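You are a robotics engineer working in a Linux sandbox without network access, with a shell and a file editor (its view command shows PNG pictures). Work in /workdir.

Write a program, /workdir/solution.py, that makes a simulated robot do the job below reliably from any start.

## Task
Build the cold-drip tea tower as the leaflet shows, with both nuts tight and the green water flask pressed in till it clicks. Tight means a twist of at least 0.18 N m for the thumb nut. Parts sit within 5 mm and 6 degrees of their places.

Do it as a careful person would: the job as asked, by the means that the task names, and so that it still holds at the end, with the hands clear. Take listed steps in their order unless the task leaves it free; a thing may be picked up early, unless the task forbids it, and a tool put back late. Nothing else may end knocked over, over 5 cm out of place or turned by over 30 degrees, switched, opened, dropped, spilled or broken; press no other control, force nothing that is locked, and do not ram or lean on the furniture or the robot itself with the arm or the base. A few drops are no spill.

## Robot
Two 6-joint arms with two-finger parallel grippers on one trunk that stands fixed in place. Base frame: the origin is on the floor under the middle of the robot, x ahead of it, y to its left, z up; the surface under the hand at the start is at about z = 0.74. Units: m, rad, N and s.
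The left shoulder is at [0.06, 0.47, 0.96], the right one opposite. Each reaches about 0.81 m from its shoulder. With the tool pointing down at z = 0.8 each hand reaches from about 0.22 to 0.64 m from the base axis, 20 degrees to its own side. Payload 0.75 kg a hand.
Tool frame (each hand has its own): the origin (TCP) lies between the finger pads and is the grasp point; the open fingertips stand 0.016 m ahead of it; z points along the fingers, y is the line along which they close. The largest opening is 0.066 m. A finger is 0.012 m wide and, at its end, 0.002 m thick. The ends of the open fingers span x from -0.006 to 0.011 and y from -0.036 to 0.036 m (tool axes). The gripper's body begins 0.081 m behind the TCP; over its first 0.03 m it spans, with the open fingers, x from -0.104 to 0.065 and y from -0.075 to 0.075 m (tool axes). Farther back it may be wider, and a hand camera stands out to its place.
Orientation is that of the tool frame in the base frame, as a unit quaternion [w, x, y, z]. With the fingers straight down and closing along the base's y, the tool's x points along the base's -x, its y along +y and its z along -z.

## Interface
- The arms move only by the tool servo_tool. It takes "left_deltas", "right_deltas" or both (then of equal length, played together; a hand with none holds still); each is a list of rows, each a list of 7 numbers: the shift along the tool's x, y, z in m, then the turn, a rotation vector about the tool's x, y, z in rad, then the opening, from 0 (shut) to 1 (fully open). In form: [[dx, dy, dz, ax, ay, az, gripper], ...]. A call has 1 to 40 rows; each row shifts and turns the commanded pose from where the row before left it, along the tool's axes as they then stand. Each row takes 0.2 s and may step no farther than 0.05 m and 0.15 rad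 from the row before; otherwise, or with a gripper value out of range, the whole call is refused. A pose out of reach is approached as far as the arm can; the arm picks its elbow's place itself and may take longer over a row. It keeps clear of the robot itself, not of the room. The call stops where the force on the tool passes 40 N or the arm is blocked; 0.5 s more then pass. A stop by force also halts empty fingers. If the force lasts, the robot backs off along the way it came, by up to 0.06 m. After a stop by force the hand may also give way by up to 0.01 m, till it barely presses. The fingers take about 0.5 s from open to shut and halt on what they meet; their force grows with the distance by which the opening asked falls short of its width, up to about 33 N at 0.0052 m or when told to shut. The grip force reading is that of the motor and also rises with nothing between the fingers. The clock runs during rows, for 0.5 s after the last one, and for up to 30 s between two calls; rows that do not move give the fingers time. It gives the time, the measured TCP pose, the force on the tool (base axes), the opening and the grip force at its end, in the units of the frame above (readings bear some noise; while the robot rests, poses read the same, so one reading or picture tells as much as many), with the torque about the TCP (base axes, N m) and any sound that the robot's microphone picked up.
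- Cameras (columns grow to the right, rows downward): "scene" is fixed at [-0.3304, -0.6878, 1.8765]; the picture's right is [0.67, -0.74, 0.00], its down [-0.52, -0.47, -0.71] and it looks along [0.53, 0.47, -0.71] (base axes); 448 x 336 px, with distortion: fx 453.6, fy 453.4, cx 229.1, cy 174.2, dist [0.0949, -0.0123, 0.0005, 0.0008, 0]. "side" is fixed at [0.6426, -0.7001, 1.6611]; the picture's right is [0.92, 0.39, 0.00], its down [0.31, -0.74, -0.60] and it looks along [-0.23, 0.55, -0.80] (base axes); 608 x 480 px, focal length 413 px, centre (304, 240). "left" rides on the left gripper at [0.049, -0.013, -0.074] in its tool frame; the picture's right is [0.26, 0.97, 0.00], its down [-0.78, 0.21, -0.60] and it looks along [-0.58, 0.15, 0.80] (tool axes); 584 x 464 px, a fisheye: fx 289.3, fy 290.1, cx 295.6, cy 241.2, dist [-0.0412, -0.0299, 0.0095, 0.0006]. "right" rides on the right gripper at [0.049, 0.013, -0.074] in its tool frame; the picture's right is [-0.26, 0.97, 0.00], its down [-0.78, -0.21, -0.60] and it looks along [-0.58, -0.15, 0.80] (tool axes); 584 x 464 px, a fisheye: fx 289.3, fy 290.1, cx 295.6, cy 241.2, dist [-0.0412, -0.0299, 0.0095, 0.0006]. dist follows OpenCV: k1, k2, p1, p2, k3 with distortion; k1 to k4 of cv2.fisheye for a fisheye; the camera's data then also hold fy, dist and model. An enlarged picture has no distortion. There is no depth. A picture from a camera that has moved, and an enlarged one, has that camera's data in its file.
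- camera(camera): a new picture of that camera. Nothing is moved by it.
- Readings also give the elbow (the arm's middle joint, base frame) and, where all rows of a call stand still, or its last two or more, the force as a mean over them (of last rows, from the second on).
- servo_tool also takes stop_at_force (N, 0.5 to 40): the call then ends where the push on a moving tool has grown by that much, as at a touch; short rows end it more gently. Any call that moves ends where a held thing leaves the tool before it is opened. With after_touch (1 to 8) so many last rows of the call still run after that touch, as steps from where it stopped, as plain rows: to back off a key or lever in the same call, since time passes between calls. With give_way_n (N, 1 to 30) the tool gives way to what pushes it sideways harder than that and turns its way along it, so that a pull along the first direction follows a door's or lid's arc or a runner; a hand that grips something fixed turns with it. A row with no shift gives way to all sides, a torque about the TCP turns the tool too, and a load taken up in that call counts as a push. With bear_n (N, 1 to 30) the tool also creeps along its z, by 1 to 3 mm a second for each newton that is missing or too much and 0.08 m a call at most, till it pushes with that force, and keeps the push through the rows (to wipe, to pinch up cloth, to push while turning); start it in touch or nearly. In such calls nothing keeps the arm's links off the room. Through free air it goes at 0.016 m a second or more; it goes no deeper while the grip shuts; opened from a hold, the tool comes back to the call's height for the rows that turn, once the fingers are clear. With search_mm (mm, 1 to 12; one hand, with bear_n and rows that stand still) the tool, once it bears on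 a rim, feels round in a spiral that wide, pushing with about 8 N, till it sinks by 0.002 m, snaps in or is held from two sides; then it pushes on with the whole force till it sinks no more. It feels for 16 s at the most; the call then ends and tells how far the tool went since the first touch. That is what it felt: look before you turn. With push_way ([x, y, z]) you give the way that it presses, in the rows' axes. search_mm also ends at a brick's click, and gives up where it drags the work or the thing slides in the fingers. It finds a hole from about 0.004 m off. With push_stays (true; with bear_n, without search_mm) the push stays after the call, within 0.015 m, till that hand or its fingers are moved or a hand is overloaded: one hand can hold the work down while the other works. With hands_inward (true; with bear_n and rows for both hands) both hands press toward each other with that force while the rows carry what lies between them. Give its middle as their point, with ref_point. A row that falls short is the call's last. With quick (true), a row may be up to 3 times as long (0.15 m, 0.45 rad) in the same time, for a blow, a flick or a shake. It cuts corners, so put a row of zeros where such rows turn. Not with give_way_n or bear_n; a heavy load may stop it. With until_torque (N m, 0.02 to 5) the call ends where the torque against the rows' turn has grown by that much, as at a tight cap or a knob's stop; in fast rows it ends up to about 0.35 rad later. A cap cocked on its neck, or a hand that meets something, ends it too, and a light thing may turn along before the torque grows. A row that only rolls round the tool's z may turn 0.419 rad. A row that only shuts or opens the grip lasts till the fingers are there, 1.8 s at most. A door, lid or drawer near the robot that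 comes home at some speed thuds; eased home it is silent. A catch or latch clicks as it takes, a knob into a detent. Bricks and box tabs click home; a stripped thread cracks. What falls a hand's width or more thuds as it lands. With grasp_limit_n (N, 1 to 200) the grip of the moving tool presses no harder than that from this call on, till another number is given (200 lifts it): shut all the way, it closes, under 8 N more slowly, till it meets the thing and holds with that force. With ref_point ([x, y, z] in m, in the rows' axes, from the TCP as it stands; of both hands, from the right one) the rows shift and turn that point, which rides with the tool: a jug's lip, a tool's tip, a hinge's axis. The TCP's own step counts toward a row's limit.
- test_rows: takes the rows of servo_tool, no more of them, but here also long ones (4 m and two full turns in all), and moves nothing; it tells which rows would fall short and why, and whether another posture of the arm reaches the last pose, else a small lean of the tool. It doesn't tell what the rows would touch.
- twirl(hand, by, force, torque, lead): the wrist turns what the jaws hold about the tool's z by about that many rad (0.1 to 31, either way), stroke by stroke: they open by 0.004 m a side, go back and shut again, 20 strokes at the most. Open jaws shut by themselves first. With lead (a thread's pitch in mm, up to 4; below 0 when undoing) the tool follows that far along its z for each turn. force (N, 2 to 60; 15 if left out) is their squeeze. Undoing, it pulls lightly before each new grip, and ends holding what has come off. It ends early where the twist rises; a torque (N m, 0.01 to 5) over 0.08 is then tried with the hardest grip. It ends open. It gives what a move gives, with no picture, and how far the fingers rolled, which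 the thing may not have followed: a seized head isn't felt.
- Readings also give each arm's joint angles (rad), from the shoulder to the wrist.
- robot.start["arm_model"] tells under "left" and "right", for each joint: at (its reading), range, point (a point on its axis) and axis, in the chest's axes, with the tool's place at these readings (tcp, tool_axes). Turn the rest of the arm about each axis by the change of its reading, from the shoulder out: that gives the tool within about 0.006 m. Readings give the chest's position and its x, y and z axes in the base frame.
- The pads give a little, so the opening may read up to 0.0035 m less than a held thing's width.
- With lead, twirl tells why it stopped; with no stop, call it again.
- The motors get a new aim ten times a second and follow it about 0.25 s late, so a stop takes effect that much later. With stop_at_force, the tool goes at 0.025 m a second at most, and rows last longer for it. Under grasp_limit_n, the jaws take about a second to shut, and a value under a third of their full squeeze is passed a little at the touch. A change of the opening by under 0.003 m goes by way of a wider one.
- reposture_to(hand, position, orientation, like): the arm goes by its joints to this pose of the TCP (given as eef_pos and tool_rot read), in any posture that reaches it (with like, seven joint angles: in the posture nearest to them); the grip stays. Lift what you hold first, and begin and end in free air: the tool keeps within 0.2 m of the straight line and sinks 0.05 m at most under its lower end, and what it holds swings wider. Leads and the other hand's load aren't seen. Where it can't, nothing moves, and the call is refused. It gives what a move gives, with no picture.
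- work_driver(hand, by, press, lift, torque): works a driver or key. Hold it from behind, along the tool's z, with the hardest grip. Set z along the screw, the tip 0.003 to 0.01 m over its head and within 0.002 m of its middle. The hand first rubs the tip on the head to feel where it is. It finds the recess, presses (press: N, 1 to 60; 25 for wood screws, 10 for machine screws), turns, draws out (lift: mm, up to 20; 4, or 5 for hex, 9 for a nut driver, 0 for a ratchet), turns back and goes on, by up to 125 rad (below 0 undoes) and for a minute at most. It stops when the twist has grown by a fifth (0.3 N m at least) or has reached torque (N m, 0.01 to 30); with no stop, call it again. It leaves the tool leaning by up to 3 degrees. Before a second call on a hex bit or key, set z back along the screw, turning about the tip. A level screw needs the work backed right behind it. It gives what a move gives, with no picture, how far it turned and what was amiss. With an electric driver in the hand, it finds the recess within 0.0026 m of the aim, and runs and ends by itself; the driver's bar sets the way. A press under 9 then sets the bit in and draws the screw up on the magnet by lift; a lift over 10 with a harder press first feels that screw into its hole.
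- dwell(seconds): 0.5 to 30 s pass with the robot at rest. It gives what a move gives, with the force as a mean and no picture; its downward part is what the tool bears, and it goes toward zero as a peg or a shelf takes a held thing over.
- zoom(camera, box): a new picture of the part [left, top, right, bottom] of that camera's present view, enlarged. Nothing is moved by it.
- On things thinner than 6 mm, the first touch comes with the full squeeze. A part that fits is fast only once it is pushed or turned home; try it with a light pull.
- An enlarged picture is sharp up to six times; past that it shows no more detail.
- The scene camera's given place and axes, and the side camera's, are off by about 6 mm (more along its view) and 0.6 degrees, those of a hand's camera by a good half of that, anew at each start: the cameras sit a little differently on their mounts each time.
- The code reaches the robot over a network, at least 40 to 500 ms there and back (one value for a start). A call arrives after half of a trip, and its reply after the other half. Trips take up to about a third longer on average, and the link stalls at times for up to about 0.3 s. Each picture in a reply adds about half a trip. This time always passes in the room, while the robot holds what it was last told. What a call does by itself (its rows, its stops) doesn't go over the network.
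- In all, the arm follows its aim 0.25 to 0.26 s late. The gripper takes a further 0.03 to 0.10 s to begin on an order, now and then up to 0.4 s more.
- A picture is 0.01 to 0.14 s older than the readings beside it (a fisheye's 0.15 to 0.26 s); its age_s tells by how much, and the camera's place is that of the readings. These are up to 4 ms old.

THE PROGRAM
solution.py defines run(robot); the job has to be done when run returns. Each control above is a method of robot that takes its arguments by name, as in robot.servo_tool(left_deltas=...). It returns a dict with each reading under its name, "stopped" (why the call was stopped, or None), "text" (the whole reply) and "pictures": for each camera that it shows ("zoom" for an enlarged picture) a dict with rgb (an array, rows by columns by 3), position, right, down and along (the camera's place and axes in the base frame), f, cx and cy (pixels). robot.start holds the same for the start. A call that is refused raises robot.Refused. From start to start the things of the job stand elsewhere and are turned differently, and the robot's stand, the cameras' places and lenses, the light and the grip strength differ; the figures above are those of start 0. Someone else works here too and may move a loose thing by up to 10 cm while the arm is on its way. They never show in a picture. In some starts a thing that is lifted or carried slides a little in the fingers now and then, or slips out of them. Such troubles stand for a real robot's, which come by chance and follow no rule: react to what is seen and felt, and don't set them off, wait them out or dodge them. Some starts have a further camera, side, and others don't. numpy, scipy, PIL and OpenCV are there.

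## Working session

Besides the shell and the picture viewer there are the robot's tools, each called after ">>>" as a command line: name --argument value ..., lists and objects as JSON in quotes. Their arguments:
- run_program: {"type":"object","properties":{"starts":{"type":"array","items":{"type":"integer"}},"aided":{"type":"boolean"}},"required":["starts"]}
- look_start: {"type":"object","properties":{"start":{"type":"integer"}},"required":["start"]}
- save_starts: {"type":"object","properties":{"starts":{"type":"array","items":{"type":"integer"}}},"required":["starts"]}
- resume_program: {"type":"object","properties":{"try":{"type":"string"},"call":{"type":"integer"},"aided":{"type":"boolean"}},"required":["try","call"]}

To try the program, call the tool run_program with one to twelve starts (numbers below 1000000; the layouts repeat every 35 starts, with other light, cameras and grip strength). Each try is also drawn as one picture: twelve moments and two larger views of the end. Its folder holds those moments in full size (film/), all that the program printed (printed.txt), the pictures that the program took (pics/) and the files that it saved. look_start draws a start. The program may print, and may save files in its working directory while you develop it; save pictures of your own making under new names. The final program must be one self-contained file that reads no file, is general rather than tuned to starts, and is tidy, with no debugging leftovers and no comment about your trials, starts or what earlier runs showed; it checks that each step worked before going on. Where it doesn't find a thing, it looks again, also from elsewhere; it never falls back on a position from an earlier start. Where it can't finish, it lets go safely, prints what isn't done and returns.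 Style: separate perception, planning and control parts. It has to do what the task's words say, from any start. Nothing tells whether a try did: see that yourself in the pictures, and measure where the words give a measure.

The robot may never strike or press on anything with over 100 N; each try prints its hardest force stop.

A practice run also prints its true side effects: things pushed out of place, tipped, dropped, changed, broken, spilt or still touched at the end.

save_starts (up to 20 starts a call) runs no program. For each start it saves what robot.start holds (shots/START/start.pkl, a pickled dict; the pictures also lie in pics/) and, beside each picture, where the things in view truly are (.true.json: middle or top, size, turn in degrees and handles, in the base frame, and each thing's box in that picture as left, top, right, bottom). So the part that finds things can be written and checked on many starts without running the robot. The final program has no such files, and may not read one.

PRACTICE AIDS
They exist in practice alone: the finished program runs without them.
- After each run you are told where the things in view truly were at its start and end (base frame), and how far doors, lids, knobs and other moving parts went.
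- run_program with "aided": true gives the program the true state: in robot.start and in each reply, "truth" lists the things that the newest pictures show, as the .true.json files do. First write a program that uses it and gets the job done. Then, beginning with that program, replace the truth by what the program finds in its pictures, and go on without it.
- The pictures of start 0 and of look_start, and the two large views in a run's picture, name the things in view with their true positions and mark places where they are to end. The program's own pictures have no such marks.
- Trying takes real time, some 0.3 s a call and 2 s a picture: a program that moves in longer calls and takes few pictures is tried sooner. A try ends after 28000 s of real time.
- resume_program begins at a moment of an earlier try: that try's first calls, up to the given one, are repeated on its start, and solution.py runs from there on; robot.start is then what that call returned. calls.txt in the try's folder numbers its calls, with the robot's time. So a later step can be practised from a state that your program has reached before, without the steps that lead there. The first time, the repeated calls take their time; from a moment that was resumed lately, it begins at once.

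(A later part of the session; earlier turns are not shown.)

```bash
cd /workdir; cat src/70_job.py
```

```text
# ======================================================================================
# Job: fitting one part
# ======================================================================================

class Fitting:
    """One arm holds a part over its seat and puts it in; the other one watches."""

    def __init__(self, hands, step, thing, stance):
        self.hands, self.step, self.thing, self.stance = hands, step, thing, stance
        self.arm, self.depth = hands.arms[stance.side], step.depth * MM
        self.watcher, self.shown = self.arm.partner, False
        self.left = 0.0  # how far above its seat the part should stand by itself

    def entry(self):
        """Points round the place where the part meets its seat."""
        seat, skin = self.hands.planner.seat(self.step), self.thing.solid.skin
        foot = thinned(skin[skin[:, 2] < 12 * MM], 12 * MM)
        return np.vstack([carry(raised(seat, self.step.depth * MM + up), foot) for up in (3 * MM, 20 * MM)])

    def take_places(self):
        hands = self.hands
        hands.hover(self.stance)
        sweep = [piece for q in hands.postures(self.stance)
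                 for piece in arm_pieces(self.arm.chain, q, FULL_GAP)]
        carried = [Placed(self.thing.solid, part) for part in passes(self.stance.part, self.stance.rise, 0, 0.02)]
        sight = heading(self.thing.middle - self.arm.chain.camera(self.arm.q)[:3, 3])
        _, posture = hands.planner.viewpoint(
            self.watcher.side, self.watcher.gap, self.entry(),
            hands.planner.obstacles(self.thing) + sweep, [sight - np.pi / 2, sight + np.pi / 2], 0.55, carried)
        if posture is not None:
            hands.move(self.watcher, posture)

    def measure(self, views=None):
        """Measures the part anew; returns how far it is aside of its seat, above it and turned."""
        if views is None:
            self.arm.send([], rest=1)
            views = [self.arm.look()] + self.watcher.look_closely(self.entry())
        pivot = self.arm.tool @ pose(PAD) if self.arm.held else self.thing.frame
        self.shown = self.hands.scene.measure_at_tower(self.thing, views, pivot) > SHOWS
        if self.arm.held:
            self.arm.hold(self.thing)
        return self.offset()

    def offset(self):
        twist = difference(self.thing.frame, self.seat())
        return length(twist[:2]), twist[2], length(twist[3:])

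    def seat(self):
        """Where the part belongs, turned as little as may be from how it is turned now."""
        seat, axes = self.hands.planner.seat(self.step), upright(self.thing.frame)[:3, :3]
        if self.thing.kind.period:
            axes = about_z(wrap(heading(seat[:3, 0]) - heading(axes[:, 0]), self.thing.kind.period)) @ axes
        return pose(seat[:3, 3], axes)

    def goal(self, height):
        return raised(self.seat(), height) @ inverse(self.arm.grip)

    @property
    def foot(self):
        return self.arm.grip[:3, 3]

    def align(self):
        """Makes the part plumb and upright: just above its entry, unless it is in already."""
        for _ in range(4):
            aside, height, turned = self.measure()
            if not self.shown or turned > 0.6:
                raise Setback(f"the {self.thing.kind.name} isn't held as it should be")
            if aside < 1.5 * MM and turned < 0.02 and height < self.depth + 8 * MM:
                return
            if height < self.depth - 4 * MM:
                self.arm.lower(self.goal(height), self.foot, 1.5 * MM, 0.02)
                return
            if height < self.depth + 3 * MM:
                self.arm.rise(self.depth + 12 * MM - height)
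            self.arm.lower(self.goal(self.depth + 5 * MM), self.foot, 0.8 * MM, 0.012)

    def sink(self):
        """Lowers the part till it bears on something."""
        arm, entered = self.arm, self.depth - 2 * MM
        if self.offset()[1] > self.depth + 1.5 * MM:
            if arm.lower(self.goal(entered), self.foot, 0.4 * MM, stride=2.5 * MM, push=2.5) > 1.2 * MM:
                return
        if self.offset()[1] > 25 * MM and arm.lower(self.goal(entered - 8 * MM), self.foot, stride=3 * MM) < 2 * MM:
            if arm.lower(self.goal(8 * MM), self.foot, 2 * MM, 0.025) > 2 * MM:
                return
        arm.lower(self.goal(-8 * MM), self.foot, stride=3 * MM)

    def is_home(self):
        """With a sieve or a spreader, the fingertips may meet the rim below before it is quite down."""
        return self.offset()[1] < (4.5 if self.thing.kind in (SIEVE, SPREADER) else 2) * MM

    def insert(self):
        """Puts the part in; where it catches on a rim, eases it toward the middle."""
        self.align()
        for attempt in range(12):
            self.sink()
            aside, height, turned = self.measure()
            if self.is_home():
                return
            if aside > 2.5 * MM or turned > 0.06 or attempt % 4 == 3:
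                self.arm.rise(10 * MM)
                self.align()
            else:
                miss = self.arm.miss(self.goal(height), self.foot)
                feel = about_z(2.4 * attempt)[:, 0] * 0.3 * MM
                self.arm.nudge(miss[:3] + unit(miss[:3] + feel) * 0.7 * MM, miss[3:] * (turned > 0.015), self.foot)
        raise Setback(f"the {self.thing.kind.name} doesn't go in")

    def withdraw(self):
        self.hands.let_go(self.stance)
        if self.thing.kind is POST:
            self.arm.nudge(-self.arm.tool[:3, 2] * 50 * MM)
        else:
            self.arm.rise(Planner.rise_over(self.thing, self.stance.grasp, self.stance.part, 5 * MM))

    def sits(self, views=None):
        self.thing.frame = raised(self.seat(), self.left)
        aside, height, turned = self.measure(views)
        return self.shown and aside < 3.5 * MM and abs(height - self.left) < 2.5 * MM and turned < 0.08

    def check(self):
        """Sees that the part sits in its seat, if need be from elsewhere, and counts it as built."""
        if not self.sits():
            arms = self.hands.go_round(self.entry(), (0.9, -0.9), 0.6)
            if not self.sits([view for arm in arms for view in arm.look_closely(self.entry())]):
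                if self.shown:
                    raise Setback(f"the {self.thing.kind.name} doesn't sit right")
                raise Lost(self.thing, "is not in its seat")
        self.hands.scene.straighten()
        self.hands.scene.built[self.thing] = self.thing.frame = raised(self.seat(), self.left)

    def run(self):
        try:
            self.take_places()
            self.insert()
        except Lost:
            if self.offset()[0] > 20 * MM:
                raise
        self.withdraw()
        self.check()


class Dropping(Fitting):
    """The fingers don't fit into the sieve, so the tea ball is let go in its mouth."""

    def insert(self):
        self.align()
        self.arm.lower(self.goal(0), self.foot, 1.5 * MM, stride=3 * MM)

    def check(self):
        self.step = self.step._replace(height=4, depth=20)
        self.thing.frame = self.seat()
        sieve = self.hands.scene.all_of(SIEVE)[0]
        if not any(holds_tea(sieve, view) for arm in self.hands.go_round(self.entry(), (0, 2, -2), 1.5)
                   for view in arm.look_closely(carry(sieve.frame, sieve.solid.skin))):
            raise Lost(self.thing, "is not in the sieve")
        self.hands.scene.built[self.thing] = self.thing.frame


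class Pressing(Fitting):
    """The flask is home only once it has clicked."""

    def insert(self):
        self.arm.heard = ""
        super().insert()

    def is_home(self):
        return "snap" in self.arm.heard or "click" in self.arm.heard

    def sink(self):
        super().sink()
        for push in (6, 9, 12, 15):
            if not self.is_home() and self.offset()[1] < self.depth / 2:
                self.arm.lower(self.goal(-8 * MM), self.foot, 3 * MM, stride=3 * MM, push=push)

    def sits(self, views=None):
        return super().sits(views) and self.is_home()


class Screwing(Fitting):
    """Turns a nut down its stud stroke by stroke, the tilted hand swinging round the stud."""

    PITCH, TRAVEL = 1.25 * MM, 7.5 * MM
    STRIDE, CREEP = np.radians(15), np.radians(4)
    FELT, FIRM = 0.09, 0.16  # N m
    PROOF = 0.12  # N m: by how much a stroke's twists must exceed FIRM, in all, for the nut to be tight

    def __init__(self, hands, step, nut):
        hands.scene.straighten()
        super().__init__(hands, step._replace(height=step.height - self.TRAVEL / MM), nut, hands.planner.turning(nut))
        self.left, self.twist, self.idle, self.proofs = self.offset()[1], 0.0, [], 0

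    def run(self):
        """Turns till two strokes, each with a fresh grip, have found the nut tight."""
        for _ in range(4):
            self.find()
            try:
                self.tighten()
            except Lost:
                self.hands.let_go(self.stance)
            self.arm.rise(self.stance.rise)
            if self.proofs == 2:
                self.left = 0.0
                return self.check()
        raise Setback("the fingers keep slipping off the nut")

    def find(self):
        self.take_places()
        if not self.sits():
            self.check()
            self.take_places()
        self.left = np.clip(self.offset()[1], 0, self.TRAVEL)
        self.hands.scene.straighten()

    def tighten(self):
        arm, stance = self.arm, self.stance
        seat = pose(self.seat()[:3, 3], stance.part[:3, :3])
        arm.set_gap(opening_for(stance.grasp.width))
        for _ in range(int(60 / stance.sweep)):
            stance = stance._replace(part=raised(seat, self.left))
            self.hands.scene.built[self.thing] = stance.part
            self.hands.close_on(self.thing, stance, 0.7 * MM)
            angle = self.stroke(arm, stance)
            self.hands.let_go(stance)
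            if self.proofs == 2:
                return
            self.left = max(self.left - angle / (2 * np.pi) * self.PITCH, 0)
            back = np.array([spun(raised(stance.part, 7 * MM), -left) for left in np.linspace(angle, 0, 5)])
            arm.travel(arm.chain.joints(back @ stance.grasp.frame, stance.flipped), rest=1)
        raise Setback("the nut doesn't get tight")

    def stroke(self, arm, stance):
        """Turns the nut as far as the arm or the nut allows; returns the angle."""
        angle = excess = resisted = 0.0
        while angle < stance.sweep - 0.01 and excess < self.PROOF and resisted < 0.4:
            wary = self.twist > self.FELT or excess or self.proofs
            stride = min(self.CREEP if wary else self.STRIDE, stance.sweep - angle)
            angle, foot = angle + stride, arm.grip[:3, 3]
            miss = arm.miss(spun(stance.part, -angle) @ inverse(arm.grip), foot)
            lift = np.clip(arm.borne - 1, -2, 2) * 0.3 * MM + min(miss[2] + 1.5 * MM, 0)
            arm.nudge(np.r_[miss[:2], lift], miss[3:], foot, pace=0.028)
            self.twist = self.beyond_friction(angle, arm.moment[2])
            excess += max(self.twist - self.FIRM, 0)
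            resisted += stride * (excess > 0)
        self.proofs = self.proofs + (excess >= self.PROOF) if excess else 0
        return angle

    def beyond_friction(self, angle, moment):
        """A moment, less what the joints' friction gave at this angle while the nut ran freely."""
        if self.left > 3 * self.PITCH and len(self.idle) < 24 and moment < 0.5:
            self.idle.append((angle, moment))
        angles, moments = np.transpose(self.idle or [(0, 0.05)])
        twist = moment - np.average(moments, weights=np.exp(-np.abs(angles - angle) / 0.15))
        if abs(twist) < 0.06:
            self.idle.append((angle, moment))
        return twist


# ======================================================================================
# Job: the whole tower
# ======================================================================================

SURVEY = (
    (0.36, 0.40, 1.00, 0.2, -0.2, 0.6), (0.52, 0.35, 1.01, -0.3, -0.2, 0.5),
    (0.51, 0.50, 1.05, -0.7, 0, 0.8), (0.52, 0.49, 1.05, -1.3, -0.2, -0.1),
    (0.52, 0.22, 0.96, -1.5, -0.1, 0.6), (0.48, 0.15, 0.97, -1.5, 0.9, 0.2),
    (0.54, 0.04, 0.97, -0.2, 0.6, 0.6), (0.46, 0.03, 1.00, -0.4, 0.7, -0.9),
    (0.39, 0.13, 0.96, -1.6, -0.2, -0.8), (0.46, 0.18, 0.99, 0.7, -0.6, 0.9),
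    (0.31, 0.21, 1.03, -0.4, 1.0, 0.5), (0.49, 0.47, 1.01, -0.6, 0.9, -0.7))


class Job:
    """Works through the steps; after a setback it frees the hands, looks again and goes on."""

    PATIENCE = 8

    def __init__(self, robot):
        self.hands = Hands(robot)
        self.scene, self.planner = self.hands.scene, self.hands.planner
        self.surveys = self.done = 0
        self.move = self.lost = None

    # ---- looking

    def survey(self):
        """Pictures of the whole table from both hands, from other places each time."""
        views, random = [], np.random.default_rng(self.surveys)
        stops = SURVEY + random.normal(0, [0.015, 0.04, 0, 0.4, 0.15, 0.4], np.shape(SURVEY)) * (self.surveys > 0)
        self.surveys += 1
        for side, arm in self.hands.arms.items():
            self.hands.park(arm.partner)
            clearance, mirror = Clearance(arm.chain, arm.gap, self.planner.obstacles()), SIDES[side]
            for x, y, z, azimuth, tilt, roll in stops:
                q = arm.chain.motor_joints(pose((x, mirror * y, z), aimed(mirror * azimuth, tilt, mirror * roll)))
                if strain(q) < np.inf and clearance.at(q) > 20 * MM:
                    self.hands.move(arm, q)
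                    views.append(arm.look())
        return views

    def take_stock(self):
        while self.scene.missing() and self.surveys < 3:
            self.scene.take_stock(self.survey())
        if not self.scene.all_of(PLINTH):
            self.look_for(PLINTH)
        self.scene.built = {plinth: plinth.frame for plinth in self.scene.all_of(PLINTH)}

    def look_for(self, kind):
        for _ in range(3):
            self.scene.review(self.survey(), *TABLE_AREA)
            if self.scene.loose(kind):
                return
        raise Stuck(f"the {kind.name} is nowhere to be seen")

    def look_round(self, place):
        """Looks for missing parts near a place on the table."""
        spots = circle(0.1, TABLE_Z + 20 * MM, 0.03, place)[0]
        views = [arm.look() for arm in self.hands.go_round(spots, np.arange(5) * 2 * np.pi / 5, 1.05)]
        self.scene.review(views, place - 0.25, place + 0.25)

    # ---- setbacks

    def persist(self, task, *arguments):
        for _ in range(self.PATIENCE):
            try:
                self.recover()
                return task(*arguments)
            except Setback as setback:
                print(f"Setback: {setback}")
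                if isinstance(setback, Lost):
                    self.lost = setback.thing
                elif self.move:
                    self.planner.shun(self.move.take)
        raise Stuck("too many setbacks")

    def recover(self):
        self.scene.straighten()
        if self.move:
            self.hands.break_off(self.move)
            self.move = None
        if self.lost:
            lost, self.lost = self.lost, None
            self.scene.forget(lost)
            self.look_round(lost.middle[:2])

    # ---- building

    def make(self, move, step=None):
        self.move = move
        if move.how == "tow":
            self.hands.tow(move.thing, move.take, move.put)
        else:
            self.hands.take(move.thing, move.take)
            if move.how == "set down":
                self.hands.set_down(move.thing, move.put)
            else:
                fitting = {TEA_BALL: Dropping, FLASK: Pressing}.get(step.kind, Fitting)
                fitting(self.hands, step, move.thing, move.put).run()
        self.move = None

    def clear_site(self):
        """Fetches the parts that could not be reached past the tower later."""
        for thing in dict.fromkeys(self.planner.hemmed_in()):
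            if move := self.planner.aside(thing):
                self.make(move)

    def do(self, step):
        for _ in range(self.PATIENCE):
            if len(self.scene.built) > self.done + 1:
                break
            if not self.scene.loose(step.kind):
                self.look_for(step.kind)
            self.make(self.planner.next_move(step), step)
        else:
            raise Setback(f"the {step.kind.name} gets no nearer to its seat")
        if step.kind is NUT:
            screwing = Screwing(self.hands, step, list(self.scene.built)[-1])
            self.move = Move(0, "turn", screwing.thing, screwing.stance, screwing.stance)
            screwing.run()
            self.move = None

    def clear_hands(self):
        for arm in self.hands.arms.values():
            self.hands.move(arm, PARKED)

    def run(self):
        try:
            self.persist(self.take_stock)
            self.persist(self.clear_site)
            for step in STEPS[self.done:]:
                self.persist(self.do, step)
                self.done += 1
        except Stuck as reason:
            print(f"Giving up: {reason}")
        self.lost = None
        with contextlib.suppress(Stuck):
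            self.persist(self.clear_hands)
        left = [step.kind.name for step in STEPS[self.done:]]
        print("Not done: " + ", ".join(left) if left else "The tower is built.")


def run(robot):
    Job(robot).run()
```

```bash
cd /workdir; cat src/60_control.py src/65_hands.py
```

```text
# ======================================================================================
# Control: one arm
# ======================================================================================

class Arm:
    """Moves one arm by its readings.

    The joints are soft and stick: each one sags, and moves only once its command has gained
    a `lead` as large as its friction. Fine moves allow for that and are corrected one by one.
    The shoulder's sag and friction grow with each metre by which the wrist is held out.
    """

    FRICTION, SHOULDER_FRICTION = np.array([2.4, 4.8, 7.6, 2.6, 3.5, 3.1]) * 1e-3, 0.034
    SAG, SHOULDER_SAG = np.array([0, -4, 5, 0, 2, 0]) * 1e-3, 0.064
    TRUSTED = np.array([0.6, 0.85, 0.6, 0.6, 0.6, 0.6])  # share of the friction that a reversal allows for
    STRAIGHT_WRIST = 0.15

    def __init__(self, robot, side):
        self.robot, self.side = robot, side
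        self.signs = np.array([-1, 1, 1, -1, 1, -1]) if side == "left" else np.ones(6)
        start, picture = robot.start, robot.start["pictures"][side]
        self.command = self._pose_read(start)
        mount = inverse(self.command) @ self._camera_read(picture)
        mount[:3, 3] = 0.0485, -0.0129 * SIDES[side], -0.074
        self.picture_offset = picture["position"] - carry(self.command, mount[:3, 3])
        self.chain = Chain(side, (0.06, 0.47 * SIDES[side], 0.96), mount)
        self.extra_sag, self.lead = np.zeros(6), np.zeros(6)
        self.partner, self.adrift, self.heard = None, True, ""
        self.opening, self.held, self.grip, self.held_gap = 1.0, None, None, 0.0
        self._read(start)

    # ---- readings

    def _pose_read(self, reply):
        rotation = Rotation.from_quat(np.roll(reply[f"{self.side}_tool_rot"], -1))
        return pose(reply[f"{self.side}_eef_pos"], rotation.as_matrix())

    @staticmethod
    def _camera_read(picture):
        axes = np.c_[picture["right"], picture["down"], picture["along"]]
        return pose(picture["position"], Rotation.from_matrix(axes).as_matrix())

    def _read(self, reply):
        """Takes a reply's readings; the tool's position refines the rounded joint angles."""
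        q = np.delete(reply[f"{self.side}_joint angles"], 2) * self.signs
        weights = np.repeat([6.0, 0.6], 3)
        slopes = self.chain.jacobian(q) * weights[:, None]
        miss = difference(self._pose_read(reply), self.chain.motor_pose(q)) * weights
        self.q = q + np.linalg.solve(slopes.T @ slopes + np.eye(6), slopes.T @ miss)
        self.gap = reply[f"{self.side}_finger_gap"]
        self.force = np.array(reply.get(f"{self.side}_mean force", reply[f"{self.side}_force"]))
        self.moment = np.array(reply[f"{self.side}_moment"])
        self.heard += "".join(line for line in reply["text"].splitlines() if line.startswith("heard"))
        if self.held:
            self.held.frame = self.tool @ self.grip

    def _check(self, reply):
        """Takes in a reply for both arms; a stop or a lost part is a setback."""
        trouble = reply["stopped"] or ""
        for arm in (self, self.partner):
            arm._read(reply)
        if trouble or "out of reach" in reply["text"]:
            self.command, self.lead = self.chain.motor_pose(self.q), self._stuck(self._sag(self.q), self.q)
            self.adrift = self.partner.adrift = True
        for arm in (self, self.partner):
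            if arm.held and (arm.gap < 0.6 * arm.held_gap or f"{arm.side} hand): the held thing left" in trouble):
                lost, arm.held = arm.held, None
                raise Lost(lost, "slipped out of the fingers")
        if trouble:
            raise Setback(trouble)

    def hold(self, thing):
        """From now on the thing, as it stands, moves with the tool."""
        self.held, self.grip, self.held_gap = thing, inverse(self.tool) @ thing.frame, self.gap

    @property
    def load(self):
        return Placed(self.held.solid, self.grip) if self.held else None

    @property
    def tool(self):
        return self.chain.tool(self.q)

    @property
    def state(self):
        return self.chain, self.q, self.gap

    def look(self):
        picture = self.robot.camera(camera=self.side)["pictures"][self.side]
        tool = pose(-self.picture_offset) @ self._camera_read(picture) @ inverse(self.chain.mount)
        q = self.chain.motor_joints(tool, self.q[4] < 0)
        self.q = self.q if np.isnan(q).any() else self.q + wrap(q - self.q)
        return View(picture, Station(self.state, self.partner.state))

    def look_closely(self, spots):
        """A whole picture and, if it shows the spots, an enlarged one of them."""
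        view = self.look()
        pixels = view.project(spots)
        pixels = pixels[view.shows(pixels, 30)]
        if not len(pixels):
            return [view]
        area = np.r_[pixels.min(0) - 20, pixels.max(0) + 20].astype(int).tolist()
        picture = self.robot.zoom(camera=self.side, box=area)["pictures"]["zoom"]
        return [view, View(picture, view.station)]

    # ---- commands

    def _held_out(self, q):
        return np.eye(6)[1] * length((self.chain.links(q)[0][3] - self.chain.shoulder)[:2])

    def _friction(self, q):
        return self.FRICTION + self.SHOULDER_FRICTION * self._held_out(q)

    def _sag(self, q):
        return self.SAG + self.SHOULDER_SAG * self._held_out(q) + self.extra_sag

    def _stuck(self, lead, q):
        return np.clip(lead, -self._friction(q), self._friction(q))

    def send(self, poses, pace=0.03, rest=0, **options):
        """Leads the command through these poses, at most `pace` a row, and then rests."""
        aims = self.chain.motor_joints(np.array([self.command, *poses]), self.q[4] < 0)
        rows, changes = [], np.nan_to_num(wrap(np.diff(aims, axis=0)))
        for goal, change, q in zip(poses, changes, self.q + changes.cumsum(0)):
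            axes, way = self.command[:3, :3], goal[:3, 3] - self.command[:3, 3]
            swing = turn_of(axes.T @ goal[:3, :3])
            count = int(max(length(way) / pace, length(swing) / min(0.14, 5 * pace))) + 1
            rows += [[*way @ axes @ turn(swing * k / count) / count, *swing / count, self.opening]
                     for k in range(count)]
            self.command, self.lead = goal, self._stuck(self.lead + change, q)
        rows = np.array(rows + [[0] * 6 + [self.opening]] * rest, float).round(7).tolist()
        for first in range(0, len(rows), 40):
            self._check(self.robot.servo_tool(**{f"{self.side}_deltas": rows[first:first + 40]}, **options))

    def _reposture(self, q):
        goal = self.chain.motor_pose(q)
        orientation = np.roll(Rotation.from_matrix(goal[:3, :3]).as_quat(), 1)
        try:
            reply = self.robot.reposture_to(
                hand=self.side, position=goal[:3, 3].tolist(), orientation=orientation.tolist(),
                like=np.insert(q * self.signs, 2, 0).tolist())
        except self.robot.Refused as refusal:
            raise NoWay(f"the {self.side} arm can't change its posture: {refusal}") from None
        self.command, self.adrift = goal, False
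        self._check(reply)

    def travel(self, path, pace=0.04, rest=0):
        """Goes through the postures by the joints; a straight wrist is passed by reposturing."""
        if self.adrift:
            self._reposture(self.q - self._sag(self.q))
        aims = []
        for start, end in itertools.pairwise([self.q, *path]):
            stops = [self.chain.motor_pose(q) for q in np.linspace(start, end, 9)]
            twists = np.array([difference(b, a) for a, b in itertools.pairwise(stops)])
            count = 8.3 * max(length(twists[:, :3]).max() / pace,
                              length(twists[:, 3:]).max() / min(0.14, 5 * pace))
            aims += [q + self._friction(q) * np.tanh((end - start) / 0.01) - self._sag(q)
                     for q in np.linspace(start, end, int(count) + 2)[1:]]
        poses, previous, skipped = [], self.q, False
        for q in np.clip(aims, JOINT_LOW + JOINT_MARGIN / 2, JOINT_HIGH - JOINT_MARGIN / 2):
            if abs(q[4]) < self.STRAIGHT_WRIST:
                skipped = True
                continue
            if skipped or q[4] * previous[4] < 0:
                self.send(poses, pace)
                self._reposture(q)
                poses = []
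            else:
                poses.append(self.chain.motor_pose(q))
            previous, skipped = q, False
        self.send(poses, pace, rest)
        if np.abs(wrap(self.q - previous)).max() > 0.2:
            raise Setback(f"the {self.side} arm didn't get to where it was sent")
        self.extra_sag += np.repeat([0.5, 0.2], 3) * np.clip(
            wrap(self.q - previous) + self.lead - self._sag(self.q), -0.02, 0.02)

    def set_gap(self, gap, force=200):
        self.opening = float(np.clip(gap / FULL_GAP, 0, 1))
        self.send([], rest=1, grasp_limit_n=force)

    # ---- fine moves

    @property
    def borne(self):
        """The upward force on the tool, judged by its moment about the shoulder."""
        lever = self.tool[:3, 3] - self.chain.shoulder
        return self.force[2] - lever[2] * (self.force[:2] @ lever[:2]) / (lever[:2] @ lever[:2])

    def miss(self, goal, point):
        """The shift of a point of the tool, and the turn, that are left to the goal."""
        return difference(goal @ pose(point), self.tool @ pose(point))

    def _order(self, wanted, point):
        """The twist of the command that should give this twist of a point of the tool.

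        Turns of the command are followed coarsely, so it only shifts if that will do.
        """
        midway = self.q + np.linalg.solve(self.chain.jacobian(self.q, point), wanted) / 2
        to_joints = np.linalg.inv(self.chain.jacobian(midway, point))
        to_tool = self.chain.jacobian(midway + self.chain.zero_errors(), point)
        friction = self.TRUSTED * self._friction(self.q)
        low, high = np.minimum(self.lead, -friction), np.maximum(self.lead, friction)
        for turning in (wanted[3:].any(), True):
            order = wanted.copy()
            for _ in range(60):
                lead = self.lead + to_joints @ order
                short = wanted - to_tool @ (lead - np.clip(lead, low, high))
                order += 0.6 * np.repeat([1, turning], 3) * short
            if length(short[3:]) < 0.016:
                break
        return order, lead

    def nudge(self, shift, swing=(0, 0, 0), point=(0, 0, 0), pace=0.015, rest=0):
        """Shifts a point of the tool and turns the tool about it; returns how far it went.

        Before a turn, the joints that reverse are given their lead, so that all start together.
        """
        q, start, base = self.q, carry(self.tool, point), self.chain.base()[:3, :3]
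        wanted = np.r_[shift @ base, swing @ base]
        order, lead = self._order(wanted, point)
        reversing = length(wanted[3:]) > 0.03 and length((order - wanted)[:3]) > 4 * MM
        self.send([nudged(self.command @ pose(point), twist) @ inverse(pose(point))
                   for twist in [order - wanted] * int(reversing) + [order]], pace, rest)
        if length(shift) < 10 * MM:
            moved, friction = self.q - q, self._friction(self.q)
            lead = np.clip(lead - moved, -1.3 * friction, 1.3 * friction)
            self.lead = lead + 0.5 * (np.abs(moved) > 0.002) * (np.sign(moved) * friction - lead)
        return carry(self.tool, point) - start

    def rise(self, height, rest=0):
        """Lifts the tool straight up, by that much even if it was pressing on something."""
        top = self.tool[2, 3] + height
        self.nudge(UP * 3 * MM)
        for _ in range(3):
            if top - self.tool[2, 3] > 4 * MM:
                self.nudge(UP * (top - self.tool[2, 3]), rest=rest)

    def unload(self):
        """Takes the weight of the arm off what it bears on."""
        for least in (2.5, 5, 5):
            if self.borne > least:
                self.nudge(UP * min(self.borne - 1, 30) * 0.8 * MM)

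    def lower(self, goal, point, tolerance=np.inf, turn_tolerance=np.inf, stride=8 * MM, push=3.5):
        """Brings a point of the tool down to where it is at the goal, keeping it plumb above.

        It sinks only while it is about within the tolerances of the plumb line and of the
        goal's turn, and stops where it bears on something with `push`. Returns the height
        that is left.
        """
        ahead = 0
        for attempt in range(16 + int(4 * abs(self.miss(goal, point)[2]) / stride)):
            miss = self.miss(goal, point)
            aside, left, turned = length(miss[:2]), -miss[2], length(miss[3:])
            easing = 1 + attempt / 16
            askew = turned > turn_tolerance * easing
            if left < 1.2 * MM and aside < tolerance * easing and not askew:
                break
            if ahead > 12 * MM + 1.5 * MM * push or self.borne > push + 2 * (ahead < MM):
                break
            sink = min(left, stride) * (left > 1.2 * MM and aside < 2 * tolerance * easing + left / 8)
            went = self.nudge(np.r_[miss[:2] * (aside > tolerance / 2), -sink], miss[3:] * askew, point)
            ahead = 0 if -went[2] > max(0.6 * sink, 1.2 * MM) else ahead + sink + went[2]
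        return -self.miss(goal, point)[2]


# ======================================================================================
# Control: both arms among the parts
# ======================================================================================

PARKED = np.array([0, -0.3, 1.6, 0, 1.5, 0])


def upright(frame, up=UP):
    """`frame`, turned about its origin the shortest way till its direction `up` points up."""
    way = frame[:3, :3] @ up
    swing = np.cross(way, UP)
    return nudged(frame, np.r_[0, 0, 0, unit(swing) * np.arctan2(length(swing), way[2])])


class Hands:
    """Takes parts, carries them and sets them down, with the arms clear of each other."""

    def __init__(self, robot):
        self.arms = {side: Arm(robot, side) for side in SIDES}
        for arm, partner in itertools.permutations(self.arms.values()):
            arm.partner = partner
        chains = {side: arm.chain for side, arm in self.arms.items()}
        self.scene = Scene(chains.values())
        self.planner = Planner(self.scene, chains)

    def body(self, arm):
        return arm_pieces(*arm.state)

    def path(self, arm, goal):
        obstacles = self.planner.obstacles(arm.held) + self.body(arm.partner)
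        return Clearance(arm.chain, arm.gap, obstacles, arm.load).path(arm.q, goal)

    def park(self, arm):
        if np.abs(arm.q - PARKED).max() > 0.1:
            arm.travel(self.path(arm, PARKED))

    def move(self, arm, goal):
        """Brings an arm into a posture; if need be, it bends its wrist over where it parks."""
        try:
            arm.travel(self.path(arm, goal), rest=2)
        except NoWay:
            self.park(arm.partner)
            for bend in (arm.q[4], goal[4]) if arm.q[4] * goal[4] < 0 else ():
                arm.travel(self.path(arm, np.r_[PARKED[:4], 0.3 * np.sign(bend), 0]))
            arm.travel(self.path(arm, goal), rest=2)

    def make_room(self, arm, postures):
        """Parks the other arm if it is near to where this one is going."""
        clearance = Clearance(arm.chain, FULL_GAP, self.body(arm.partner), arm.load, floor=0)
        if any(clearance.at(q) < clearance.PLENTY for q in postures):
            self.park(arm.partner)

    def postures(self, stance):
        """The postures that an arm passes as it works in a stance."""
        parts = passes(stance.part, stance.rise, stance.sweep, 0.05)
        return self.arms[stance.side].chain.joints(parts @ stance.grasp.frame, stance.flipped)

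    def hover(self, stance):
        """Brings an arm above a stance."""
        arm = self.arms[stance.side]
        self.make_room(arm, self.postures(stance))
        self.move(arm, arm.chain.joints(raised(stance.tool, stance.rise), stance.flipped))
        return arm

    def go_round(self, spots, azimuths, slope):
        """Aims a camera at the spots along each of the azimuths; yields the arm each time."""
        obstacles = self.planner.obstacles()
        for azimuth in azimuths:
            offers = {arm: self.planner.viewpoint(arm.side, arm.gap, spots, obstacles, [azimuth], slope)
                      for arm in self.arms.values()}
            arm = min(offers, key=lambda arm: offers[arm][0])
            if offers[arm][1] is not None:
                self.make_room(arm, [offers[arm][1]])
                self.move(arm, offers[arm][1])
                yield arm

    def close_on(self, thing, stance, tolerance):
        """Comes down round a part and grips it."""
        arm = self.arms[stance.side]
        if arm.lower(stance.tool, PAD, tolerance, 0.03, stride=12 * MM) > 3 * MM:
            raise Setback(f"the fingers don't get round the {thing.kind.name}")
        arm.set_gap(0, 10 if thing.kind is TEA_BALL else 200)
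        if not -5 * MM < arm.gap - stance.grasp.width < 2 * MM:
            raise Setback(f"the fingers missed the {thing.kind.name}")
        aside = arm.tool[:3, 1] * (arm.tool[:3, 1] @ arm.miss(stance.tool, PAD)[:3])
        thing.frame = pose(-aside) @ stance.part
        arm.hold(thing)

    def find_below(self, thing, stance):
        """Goes above a part and looks at it; returns the stance for the part as it lies."""
        arm, planned = self.hover(stance), thing.frame
        if not self.scene.confirm(thing, [arm.look()]):
            raise Lost(thing, "is no longer where it was")
        if length(difference(thing.frame, planned)[3:]) > 0.25:
            raise Lost(thing, "is not turned as it was")
        return stance._replace(part=thing.frame @ inverse(planned) @ stance.part)

    def take(self, thing, stance):
        arm, stance = self.arms[stance.side], self.find_below(thing, stance)
        arm.opening = opening_for(stance.grasp.width) / FULL_GAP
        arm.lower(raised(stance.tool, stance.rise - 25 * MM), PAD, 2 * MM, 0.02, 25 * MM)
        self.close_on(thing, stance, 1.2 * MM)
        arm.rise(stance.rise)

    def let_go(self, stance):
        """Opens the fingers; if they meet something as they spread, they draw back from it."""
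        arm, width = self.arms[stance.side], stance.grasp.width
        arm.unload()
        arm.held = None
        arm.set_gap(opening_for(width))
        if arm.gap < opening_for(width) - 5 * MM:
            arm.set_gap((arm.gap + width) / 2)

    def leave(self, thing, stance):
        """Rises from a part on the table and sees that it lies as it should."""
        arm, thing.frame = self.arms[stance.side], stance.part
        arm.rise(stance.rise, rest=2)
        if not self.scene.confirm(thing, [arm.look()]):
            raise Lost(thing, "isn't where it was left")

    def set_down(self, thing, stance):
        arm = self.hover(stance)
        self.scene.track(thing, [arm.look()], arm.tool @ pose(PAD))
        arm.hold(thing)
        axes = upright(stance.tool @ arm.grip, stance.part[2, :3])[:3, :3]
        stance = stance._replace(part=pose(stance.part[:3, 3], axes))
        goal = stance.part @ inverse(arm.grip)
        arm.lower(raised(goal, 8 * MM), PAD, 4 * MM, 0.02, 15 * MM)
        arm.lower(raised(goal, -10 * MM), PAD, stride=4 * MM)
        self.let_go(stance)
        self.leave(thing, stance)

    def tow(self, thing, start, end):
        """Puts the shut fingertips into a hole of a shelf and draws it along the table."""
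        arm, tip = self.arms[start.side], PAD + UP * 7 * MM
        way = (end.tool - start.tool)[:3, 3]
        start = self.find_below(thing, start)
        arm.set_gap(0, 10)
        arm.lower(raised(start.tool, 10 * MM), tip, 0.8 * MM, 0.02, 15 * MM)
        arm.lower(start.tool, tip, stride=3 * MM)
        arm.unload()
        for share in np.linspace(0, 1, 2 + int(length(way) / (10 * MM)))[1:]:
            arm.nudge(arm.miss(pose(share * way) @ start.tool, tip)[:3] + UP * max(arm.borne - 3, 0) * MM, point=tip)
        arm.rise(20 * MM)
        arm.opening = 1.0
        self.leave(thing, end)

    def break_off(self, move):
        """Frees the hand in the middle of a move; a part that it carries goes back where it was."""
        arm = self.arms[move.take.side]
        stance = min(move.take, move.put, key=lambda stance: length((stance.tool - arm.tool)[:2, 3]))
        if move.how == "turn" or not arm.held:
            arm.held = None
            arm.set_gap(0 if move.how == "tow" else max(opening_for(stance.grasp.width), arm.gap))
        miss = arm.miss(raised(stance.tool, stance.rise), PAD)
        if length(miss[:2]) < 60 * MM and miss[2] > 5 * MM:
            arm.rise(miss[2])
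        if arm.held:
            self.set_down(move.thing, move.take)
        else:
            arm.set_gap(FULL_GAP)
```

```bash
cd /workdir; cat lg; cat dev/hooks.py; ./lg 031_start159 | grep -E "stroke|Setback" | cut -c1-220 | head -70
```

```text
#!/bin/sh
# lg run [from [to]] : compact log
awk -v a=${2:-0} -v b=${3:-99999} '$1+0>=a&&$1+0<=b||$1+0==0' /workdir/runs/$1/log.txt | sed 's/  */ /g; s/\[ /[/g; s/ \]/]/g; s/\. / /g; s/\.\]/]/g' | cut -c1-200
"development instruments: logs, overlays, checkpoints"
import os
os.environ['OMP_NUM_THREADS']=os.environ['OPENBLAS_NUM_THREADS']='1'
import sys, time, pickle, json, functools, traceback, shutil, numpy as np, cv2
import sol as S, draw, util
from sol import *
cv2.setNumThreads(1)
np.set_printoptions(precision=1,suppress=True,linewidth=200)
class G: support=0; calls=0; t=0; depth=0; job=None; truth={}; n=0; t0=time.time(); f=None; opt={}
def log(*a):
    if G.f is None: G.f=open('log.txt','w')
    print(f'{G.calls:4d} {G.t:5.0f} '+' '*G.depth,*a,file=G.f,flush=True)
class Proxy:
    def __init__(s,r): s.r=r;s.start=r.start;s.Refused=r.Refused
    def __getattr__(s,n):
        def f(**k):
            G.calls+=1
            try: r=getattr(s.r,n)(**k)
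            except s.r.Refused as e: log('REFUSED',n,e);raise
            G.t=r.get('time',G.t)
            extra=[l for l in r['text'].split('\n') if l and not l.startswith(('left_','right_','chest','time','truth','left joints allow','right joints allow','stops so far'))]
            if n not in('camera','zoom') and (extra or r['stopped']): log('TEXT',n,r['stopped'],extra)
            if 'truth' in r: G.truth=r['truth']
            G.last=r
            return r
        return f
def wrapm(cls,name,before=None,after=None):
    if not hasattr(cls,name): return
    old=getattr(cls,name)
    @functools.wraps(old)
    def f(*a,**k):
        if before: before(*a,**k)
        G.depth+=1
        try: r=old(*a,**k)
        except Setback as e:
            if not hasattr(e,'seen'): e.seen=1;log('SETBACK',name,e)
            raise
        finally: G.depth-=1
        if after: after(r,*a,**k)
        return r
    setattr(cls,name,f)
def state(job):
    sc=job.scene
    return dict(things=[(t.kind.name,t.frame) for t in sc.things],built={sc.things.index(t):f for t,f in sc.built.items()},
        furniture=[(p.solid.corners,p.frame) for p in sc.furniture],cal=(sc.calibration.mean,sc.calibration.information),
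        arms={h:dict({k:v for k,v in a.__dict__.items() if k not in('robot','chain','held','partner')},chain=(a.chain.mount,a.chain.errors,a.chain.shoulder),held=sc.things.index(a.held) if a.held in sc.things else None) for h,a in job.hands.arms.items()},
        mat=sc.mat and sc.mat.corners,calls=G.calls,extra={k:v for k,v in job.__dict__.items() if isinstance(v,(int,float,str,set))})
def restore(st,robot=None):
    K={k.name:k for k in STOCK};things=[Thing(K[n],f) for n,f in st['things']]
    def init(a,robot,h):
        d=dict(st['arms'][h]);m,e,sh=d.pop('chain');a.lead=np.zeros(6);a.extra_sag=np.zeros(6);a.adrift=True;a.held_gap=0;a.__dict__.update(d);a.robot=robot;a.chain=Chain(h,sh,m);a.chain.errors=np.r_[e,np.zeros(len(a.chain.errors)-len(e))]
        a.held=None if d['held'] is None else things[d['held']]
    old=Arm.__init__;Arm.__init__=init
    try: job=Job(robot)
    finally: Arm.__init__=old
    sc=job.scene;sc.things=things;sc.built={things[i]:st['built'][i] if isinstance(st['built'],dict) else things[i].frame for i in st['built']};sc.furniture=[Placed(Hull(c/MM),f) for c,f in st['furniture']]
    sc.calibration.mean,sc.calibration.information=st['cal'];job.__dict__.update(st['extra']);G.calls=st['calls']
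    if st.get('mat') is not None: sc.mat=Hull(st['mat']/MM)
    elif sc.built: x,y=list(sc.built)[0].frame[:2,3]/MM;sc.mat=box((x-250,750),(max(y-640,-580),min(y+640,580)),(0,2000))
    return job
def packviews(views):
    sts=list(dict.fromkeys(v.station for v in views))
    return dict(stations=[(s.chain.side,s.q,s.gap,s.other[1],s.other[2]) for s in sts],
      views=[(sts.index(v.station),cv2.imencode('.jpg',v.rgb,[1,97,cv2.IMWRITE_JPEG_SAMPLING_FACTOR,cv2.IMWRITE_JPEG_SAMPLING_FACTOR_444])[1],v.focal,v.centre+.5,v.fisheye) for v in views])
def unpackviews(d,job):
    C={h:a.chain for h,a in job.hands.arms.items()};O={'left':'right','right':'left'}
    sts=[Station((C[h],q,g),(C[O[h]],q2,g2)) for h,q,g,q2,g2 in d['stations']]
    return [View(dict(rgb=cv2.imdecode(j,1),f=f[0],fy=f[1],cx=c[0],cy=c[1],dist=k,model='fisheye' if k is not None else None),sts[i]) for i,j,f,c,k in d['views']]
def record(tag,views,**k):
    os.makedirs('m',exist_ok=True);G.n+=1
    pickle.dump(dict(state=state(G.job),views=packviews(views),truth=G.truth,**k),open(f'm/{G.calls:04d}_{tag}.pkl','wb'))
def load(path):
    d=pickle.load(open(path,'rb'));job=restore(d['state']);return d,job,unpackviews(d['views'],job)
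def checkpoint(tag):
    os.makedirs('ck',exist_ok=True);pickle.dump(state(G.job),open(f'ck/{G.calls}.pkl','wb'));log('CHECKPOINT',tag,f'real {time.time()-G.t0:.0f} cpu {time.process_time():.0f} {time.strftime("%H:%M")}')
def short(t): return t.kind.name.split()[-1] if 'shelf' not in t.kind.name else t.kind.name[:5]
def desc(s):
    T=s.tool;q=G.job.planner.chains[s.side].joints(T,s.flipped)
    return f"{s.side[0]} c{s.cost:.1f} t{np.degrees(np.arccos(-T[2,2]))*(1 if T[2,0]<=0 else -1):.0f} {f'sw{np.degrees(s.sweep):.0f} ' if s.sweep else ''}at {np.round(T[:3,3]*1e3).astype(int)} q{q}"
def true_of(t):
    T=G.truth['things'] if isinstance(G.truth,dict) and 'things' in G.truth else G.truth
    c=[x for x in T or [] if t.kind.name in x['name']]
    if not c: return ''
    x=min(c,key=lambda x:length(t.middle-x['centre']));return f"true {np.array(x['centre'])*1e3} y{x.get('yaw')} t{x.get('tilt')}"+(str({k:v for k,v in x.items() if k not in('name','centre','yaw','box','size','boxes','tilt','foot_top_z')} or ''))
def install():
    pass
    wrapm(Job,'do',lambda j,st,*a:checkpoint(f'STEP {st.kind.name}'))
    wrapm(Scene,'take_stock',lambda s,v:record('stock',v),lambda r,s,v:log('missing',[k.name for k in s.missing()]))
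    wrapm(Job,'make',lambda j,m,*a:log('plan',m.how,short(m.thing),desc(m.take),'>',desc(m.put)))
    def c0(s,t,v,*a,**k):
        G.before=t.frame
        if s.built and len(v)==1 and not getattr(G,'lock',0): record('confirm_'+short(t),v,thing=(t.kind.name,t.frame))
    wrapm(Scene,'confirm',c0,lambda r,s,t,v,*a,**k:log('confirm',short(t),r,f'{G.support:.2f}',difference(t.frame,G.before)*1e3,t.middle*1e3))
    def s0(s,v,*a,**k):
        if s.built: record('search',v,args=a,kw=k)
    wrapm(Scene,'review',s0)
    wrapm(Scene,'search',None,lambda r,s,*a,**k:s.built and log('search',[(short(t),t.middle*1e3,int(np.degrees(np.arccos(t.frame[2,2]*.999999)))) for t in r]))
    wrapm(Fit,'support',None,lambda r,*a:setattr(G,'support',r))
    def m0(s,t,v,*a,**k): G.before=t.frame;record('tower_'+short(t),v,thing=s.things.index(t),args=a,kw=k)
    wrapm(Scene,'measure_at_tower',m0)
    wrapm(Fitting,'measure',None,lambda r,f,*a,**k:log('measure',short(f.thing),f'{G.support:.2f}','change',difference(f.thing.frame,G.before)*1e3,'off seat',difference(f.thing.frame,f.seat())*1e3,true_of(f.thing)))
    wrapm(Arm,'lower',None,lambda r,a,g,p,*x,**k:log('lower',a.side[0],'miss',a.miss(g,p)*1e3,'F',a.force))
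    def bf(r,s,a,m): G.seg=getattr(G,'seg',[])+[(m*100,r*100)]
    wrapm(Screwing,'beyond_friction',None,bf)
    def sk(r,s,a,st): x=np.array(G.seg).round().astype(int).T;G.seg=[];log('stroke',round(np.degrees(r)),'M',x[0],'net',x[1],true_of(s.thing))
    wrapm(Screwing,'stroke',None,sk)
    wrapm(Planner,'turning',None,lambda r,*a:log('turning',desc(r)))
    wrapm(Arm,'square_up',None,lambda r,a,g,p,*x,**k:log('square',a.side[0],'miss',a.miss(g,p)*1e3))
    wrapm(Arm,'set_gap',None,lambda r,a,*x,**k:log('gap',a.side[0],x,f'{a.gap*1e3:.1f}'))
    wrapm(Arm,'travel',None,lambda r,a,p,*x,**k:log('travel',a.side[0],len(p),'dq',(a.q-p[-1])*1e3))
    wrapm(Arm,'_reposture',None,lambda r,a,q:log('reposture',a.side[0],'dq',(a.q-q)*1e3))
    wrapm(Arm,'nudge',None,lambda r,a,w,sw=(0,0,0),*x,**k:log('. nudge',a.side[0],w@about_z(a.q[0])*1e3,np.array(sw)*1e3 if np.any(sw) else '','went',r@about_z(a.q[0])*1e3,'F',a.force@about_z(a.q[0]),f'{a.borne:.1f}'))
def st_done(job): return job.done or len(job.scene.built)-1
def run(robot,resume=None,body=None):
    shutil.copy('/workdir/dev/sol.py','sol_used.py');install();robot=Proxy(robot)
    G.job=job=restore(pickle.load(open(resume,'rb')),robot) if resume else Job(robot)
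    if resume and job.scene.built: job.take_stock=lambda:0;job.done=st_done(job)
    try: body(job) if body else job.run()
    except BaseException: log(traceback.format_exc());print(traceback.format_exc()[-600:])
    checkpoint('END')
def resync(job,calls):
    "for a resume at a moment without its own checkpoint"
    G.calls=calls
    for a in job.hands.arms.values():
        a.held=None;a._read(a.robot.start);a.command=a.chain.motor_pose(a.q-a._sag(a.q));a.adrift=True;a.opening=min(1,a.gap/FULL_GAP)
def locked(cls,name):
    import fcntl,ctypes
    old=getattr(cls,name)
    def f(*a,**k):
        if getattr(G,'lock',0): return old(*a,**k)
        with open(f'/tmp/heavy{os.getpid()%2}.lock','w') as h:
            fcntl.flock(h,fcntl.LOCK_EX);G.lock=1
            try: return old(*a,**k)
            finally: G.lock=0;ctypes.CDLL(None).malloc_trim(0)
    setattr(cls,name,f)
 762 1049 stroke 120 M [11 8 6 4 4 6 7 5] net [0 -1 -1 -1 0 1 0 -1] true [529 -167 1030] y89.0 t0
 774 1067 stroke 120 M [8 11 5 5 10 6 8 2] net [-2 2 -1 0 6 0 1 -4] true [530 -166 1030] y-29.0 t0
 787 1086 stroke 120 M [8 8 6 3 5 5 5 6] net [-1 -1 0 -2 -1 -1 -2 1] true [530 -166 1029] y-148.0 t0
 800 1105 stroke 120 M [7 6 6 1 7 7 10 8] net [-2 -3 0 -4 2 1 4 3] true [529 -165 1029] y87.0 t1
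 813 1123 stroke 120 M [5 12 6 4 2 7 7 8] net [-4 4 0 0 -4 1 0 2] true [531 -167 1028] y-30.0 t0
 826 1142 stroke 120 M [6 8 6 3 6 9 10 9] net [-2 0 0 -1 1 3 3 3] true [531 -167 1028] y-148.0 t0
 839 1160 stroke 120 M [10 4 9 4 8 8 7 12] net [2 -4 3 0 3 1 0 6] true [529 -167 1028] y88.0 t0
 855 1181 stroke 120 M [4 7 5 6 4 7 7 6] net [-4 -1 -1 2 -2 0 0 -1] true [530 -166 1027] y-30.0 t0
 868 1200 stroke 120 M [10 7 7 1 4 5 10 9] net [2 -1 1 -4 -1 -2 3 2] true [528 -165 1027] y-141.0 t1
 880 1218 stroke 120 M [5 8 8 0 4 7 6 9] net [-3 0 2 -4 -1 1 -1 2] true [530 -167 1026] y100.0 t0
 893 1236 stroke 120 M [9 6 7 -1 6 7 7 12] net [1 -2 1 -5 1 0 0 5] true [531 -167 1026] y-22.0 t0
 910 1258 stroke 120 M [5 7 3 1 4 10 9 5] net [-3 -1 -3 -3 -1 3 2 -3] true [530 -166 1026] y-138.0 t0
 923 1277 stroke 120 M [12 7 7 3 6 9 5 5] net [4 -1 1 -1 1 2 -2 -2] true [529 -166 1025] y110.0 t0
 936 1295 stroke 120 M [9 8 3 4 8 7 8 7] net [1 0 -3 0 3 0 1 0] true [530 -166 1025] y-9.0 t0
 949 1313 stroke 120 M [7 9 3 8 9 11 8 9] net [-1 1 -3 4 4 4 1 2] true [530 -167 1024] y-131.0 t0
 961 1331 stroke 120 M [10 7 6 2 6 5 7 9] net [2 -1 0 -2 0 -2 0 2] true [531 -167 1024] y114.0 t0
 974 1349 stroke 120 M [11 9 6 5 3 8 8 5] net [3 1 0 1 -3 1 1 -2] true [530 -167 1024] y-5.0 t0
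 986 1366 stroke 120 M [5 8 5 5 6 9 9 6] net [-3 0 -1 1 0 2 2 -1] true [530 -167 1023] y-129.0 t0
 999 1384 stroke 69 M [7 11 17 22 22 18 15 7 5] net [-1 3 11 17 17 14 11 2 0] true [524 -170 1023] y-172.0 t1
1009 1396 stroke 23 M [24 27 24] net [16 19 16] true [530 -169 1023] y-173.0 t0
1025 1412 stroke 27 M [8 26 26 10] net [0 18 18 2] true [528 -170 1023] y-173.0 t1
1032 1420 stroke 23 M [24 21 22] net [16 13 14] true [528 -169 1023] y-174.0 t0
1041 1431 stroke 27 M [4 24 27 25] net [-4 16 19 17] true [530 -168 1023] y-175.0 t0
1049 1440 stroke 27 M [10 25 25 17] net [2 17 17 9] true [529 -169 1023] y-175.0 t0
1061 1453 stroke 43 M [7 19 27 22 11 2 3 19] net [-1 11 19 14 3 -5 -4 13] true [525 -173 1023] y-174.0 t2
1074 1468 stroke 43 M [5 23 29 26 10 11 13 22] net [-3 15 21 18 2 4 6 16] true [525 -173 1023] y-175.0 t2
1083 1479 stroke 27 M [10 24 29 30] net [3 16 21 22] true [529 -169 1023] y-176.0 t0
1096 1493 stroke 43 M [4 23 26 26 5 11 10 22] net [-4 15 18 18 -3 4 3 16] true [526 -173 1023] y-175.0 t1
1123 1536 stroke 39 M [17 22 28 20 11 6 11] net [12 17 23 15 6 1 5] true [526 -172 1023] y-176.0 t1
1135 1552 stroke 98 M [11 17 17 8 14 36 11 16] net [3 9 8 -1 6 23 -2 5] true [516 -168 1023] y-179.0 t3
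1145 1566 stroke 38 M [16 26 24 21] net [5 17 15 12] true [529 -169 1023] y174.0 t0
```

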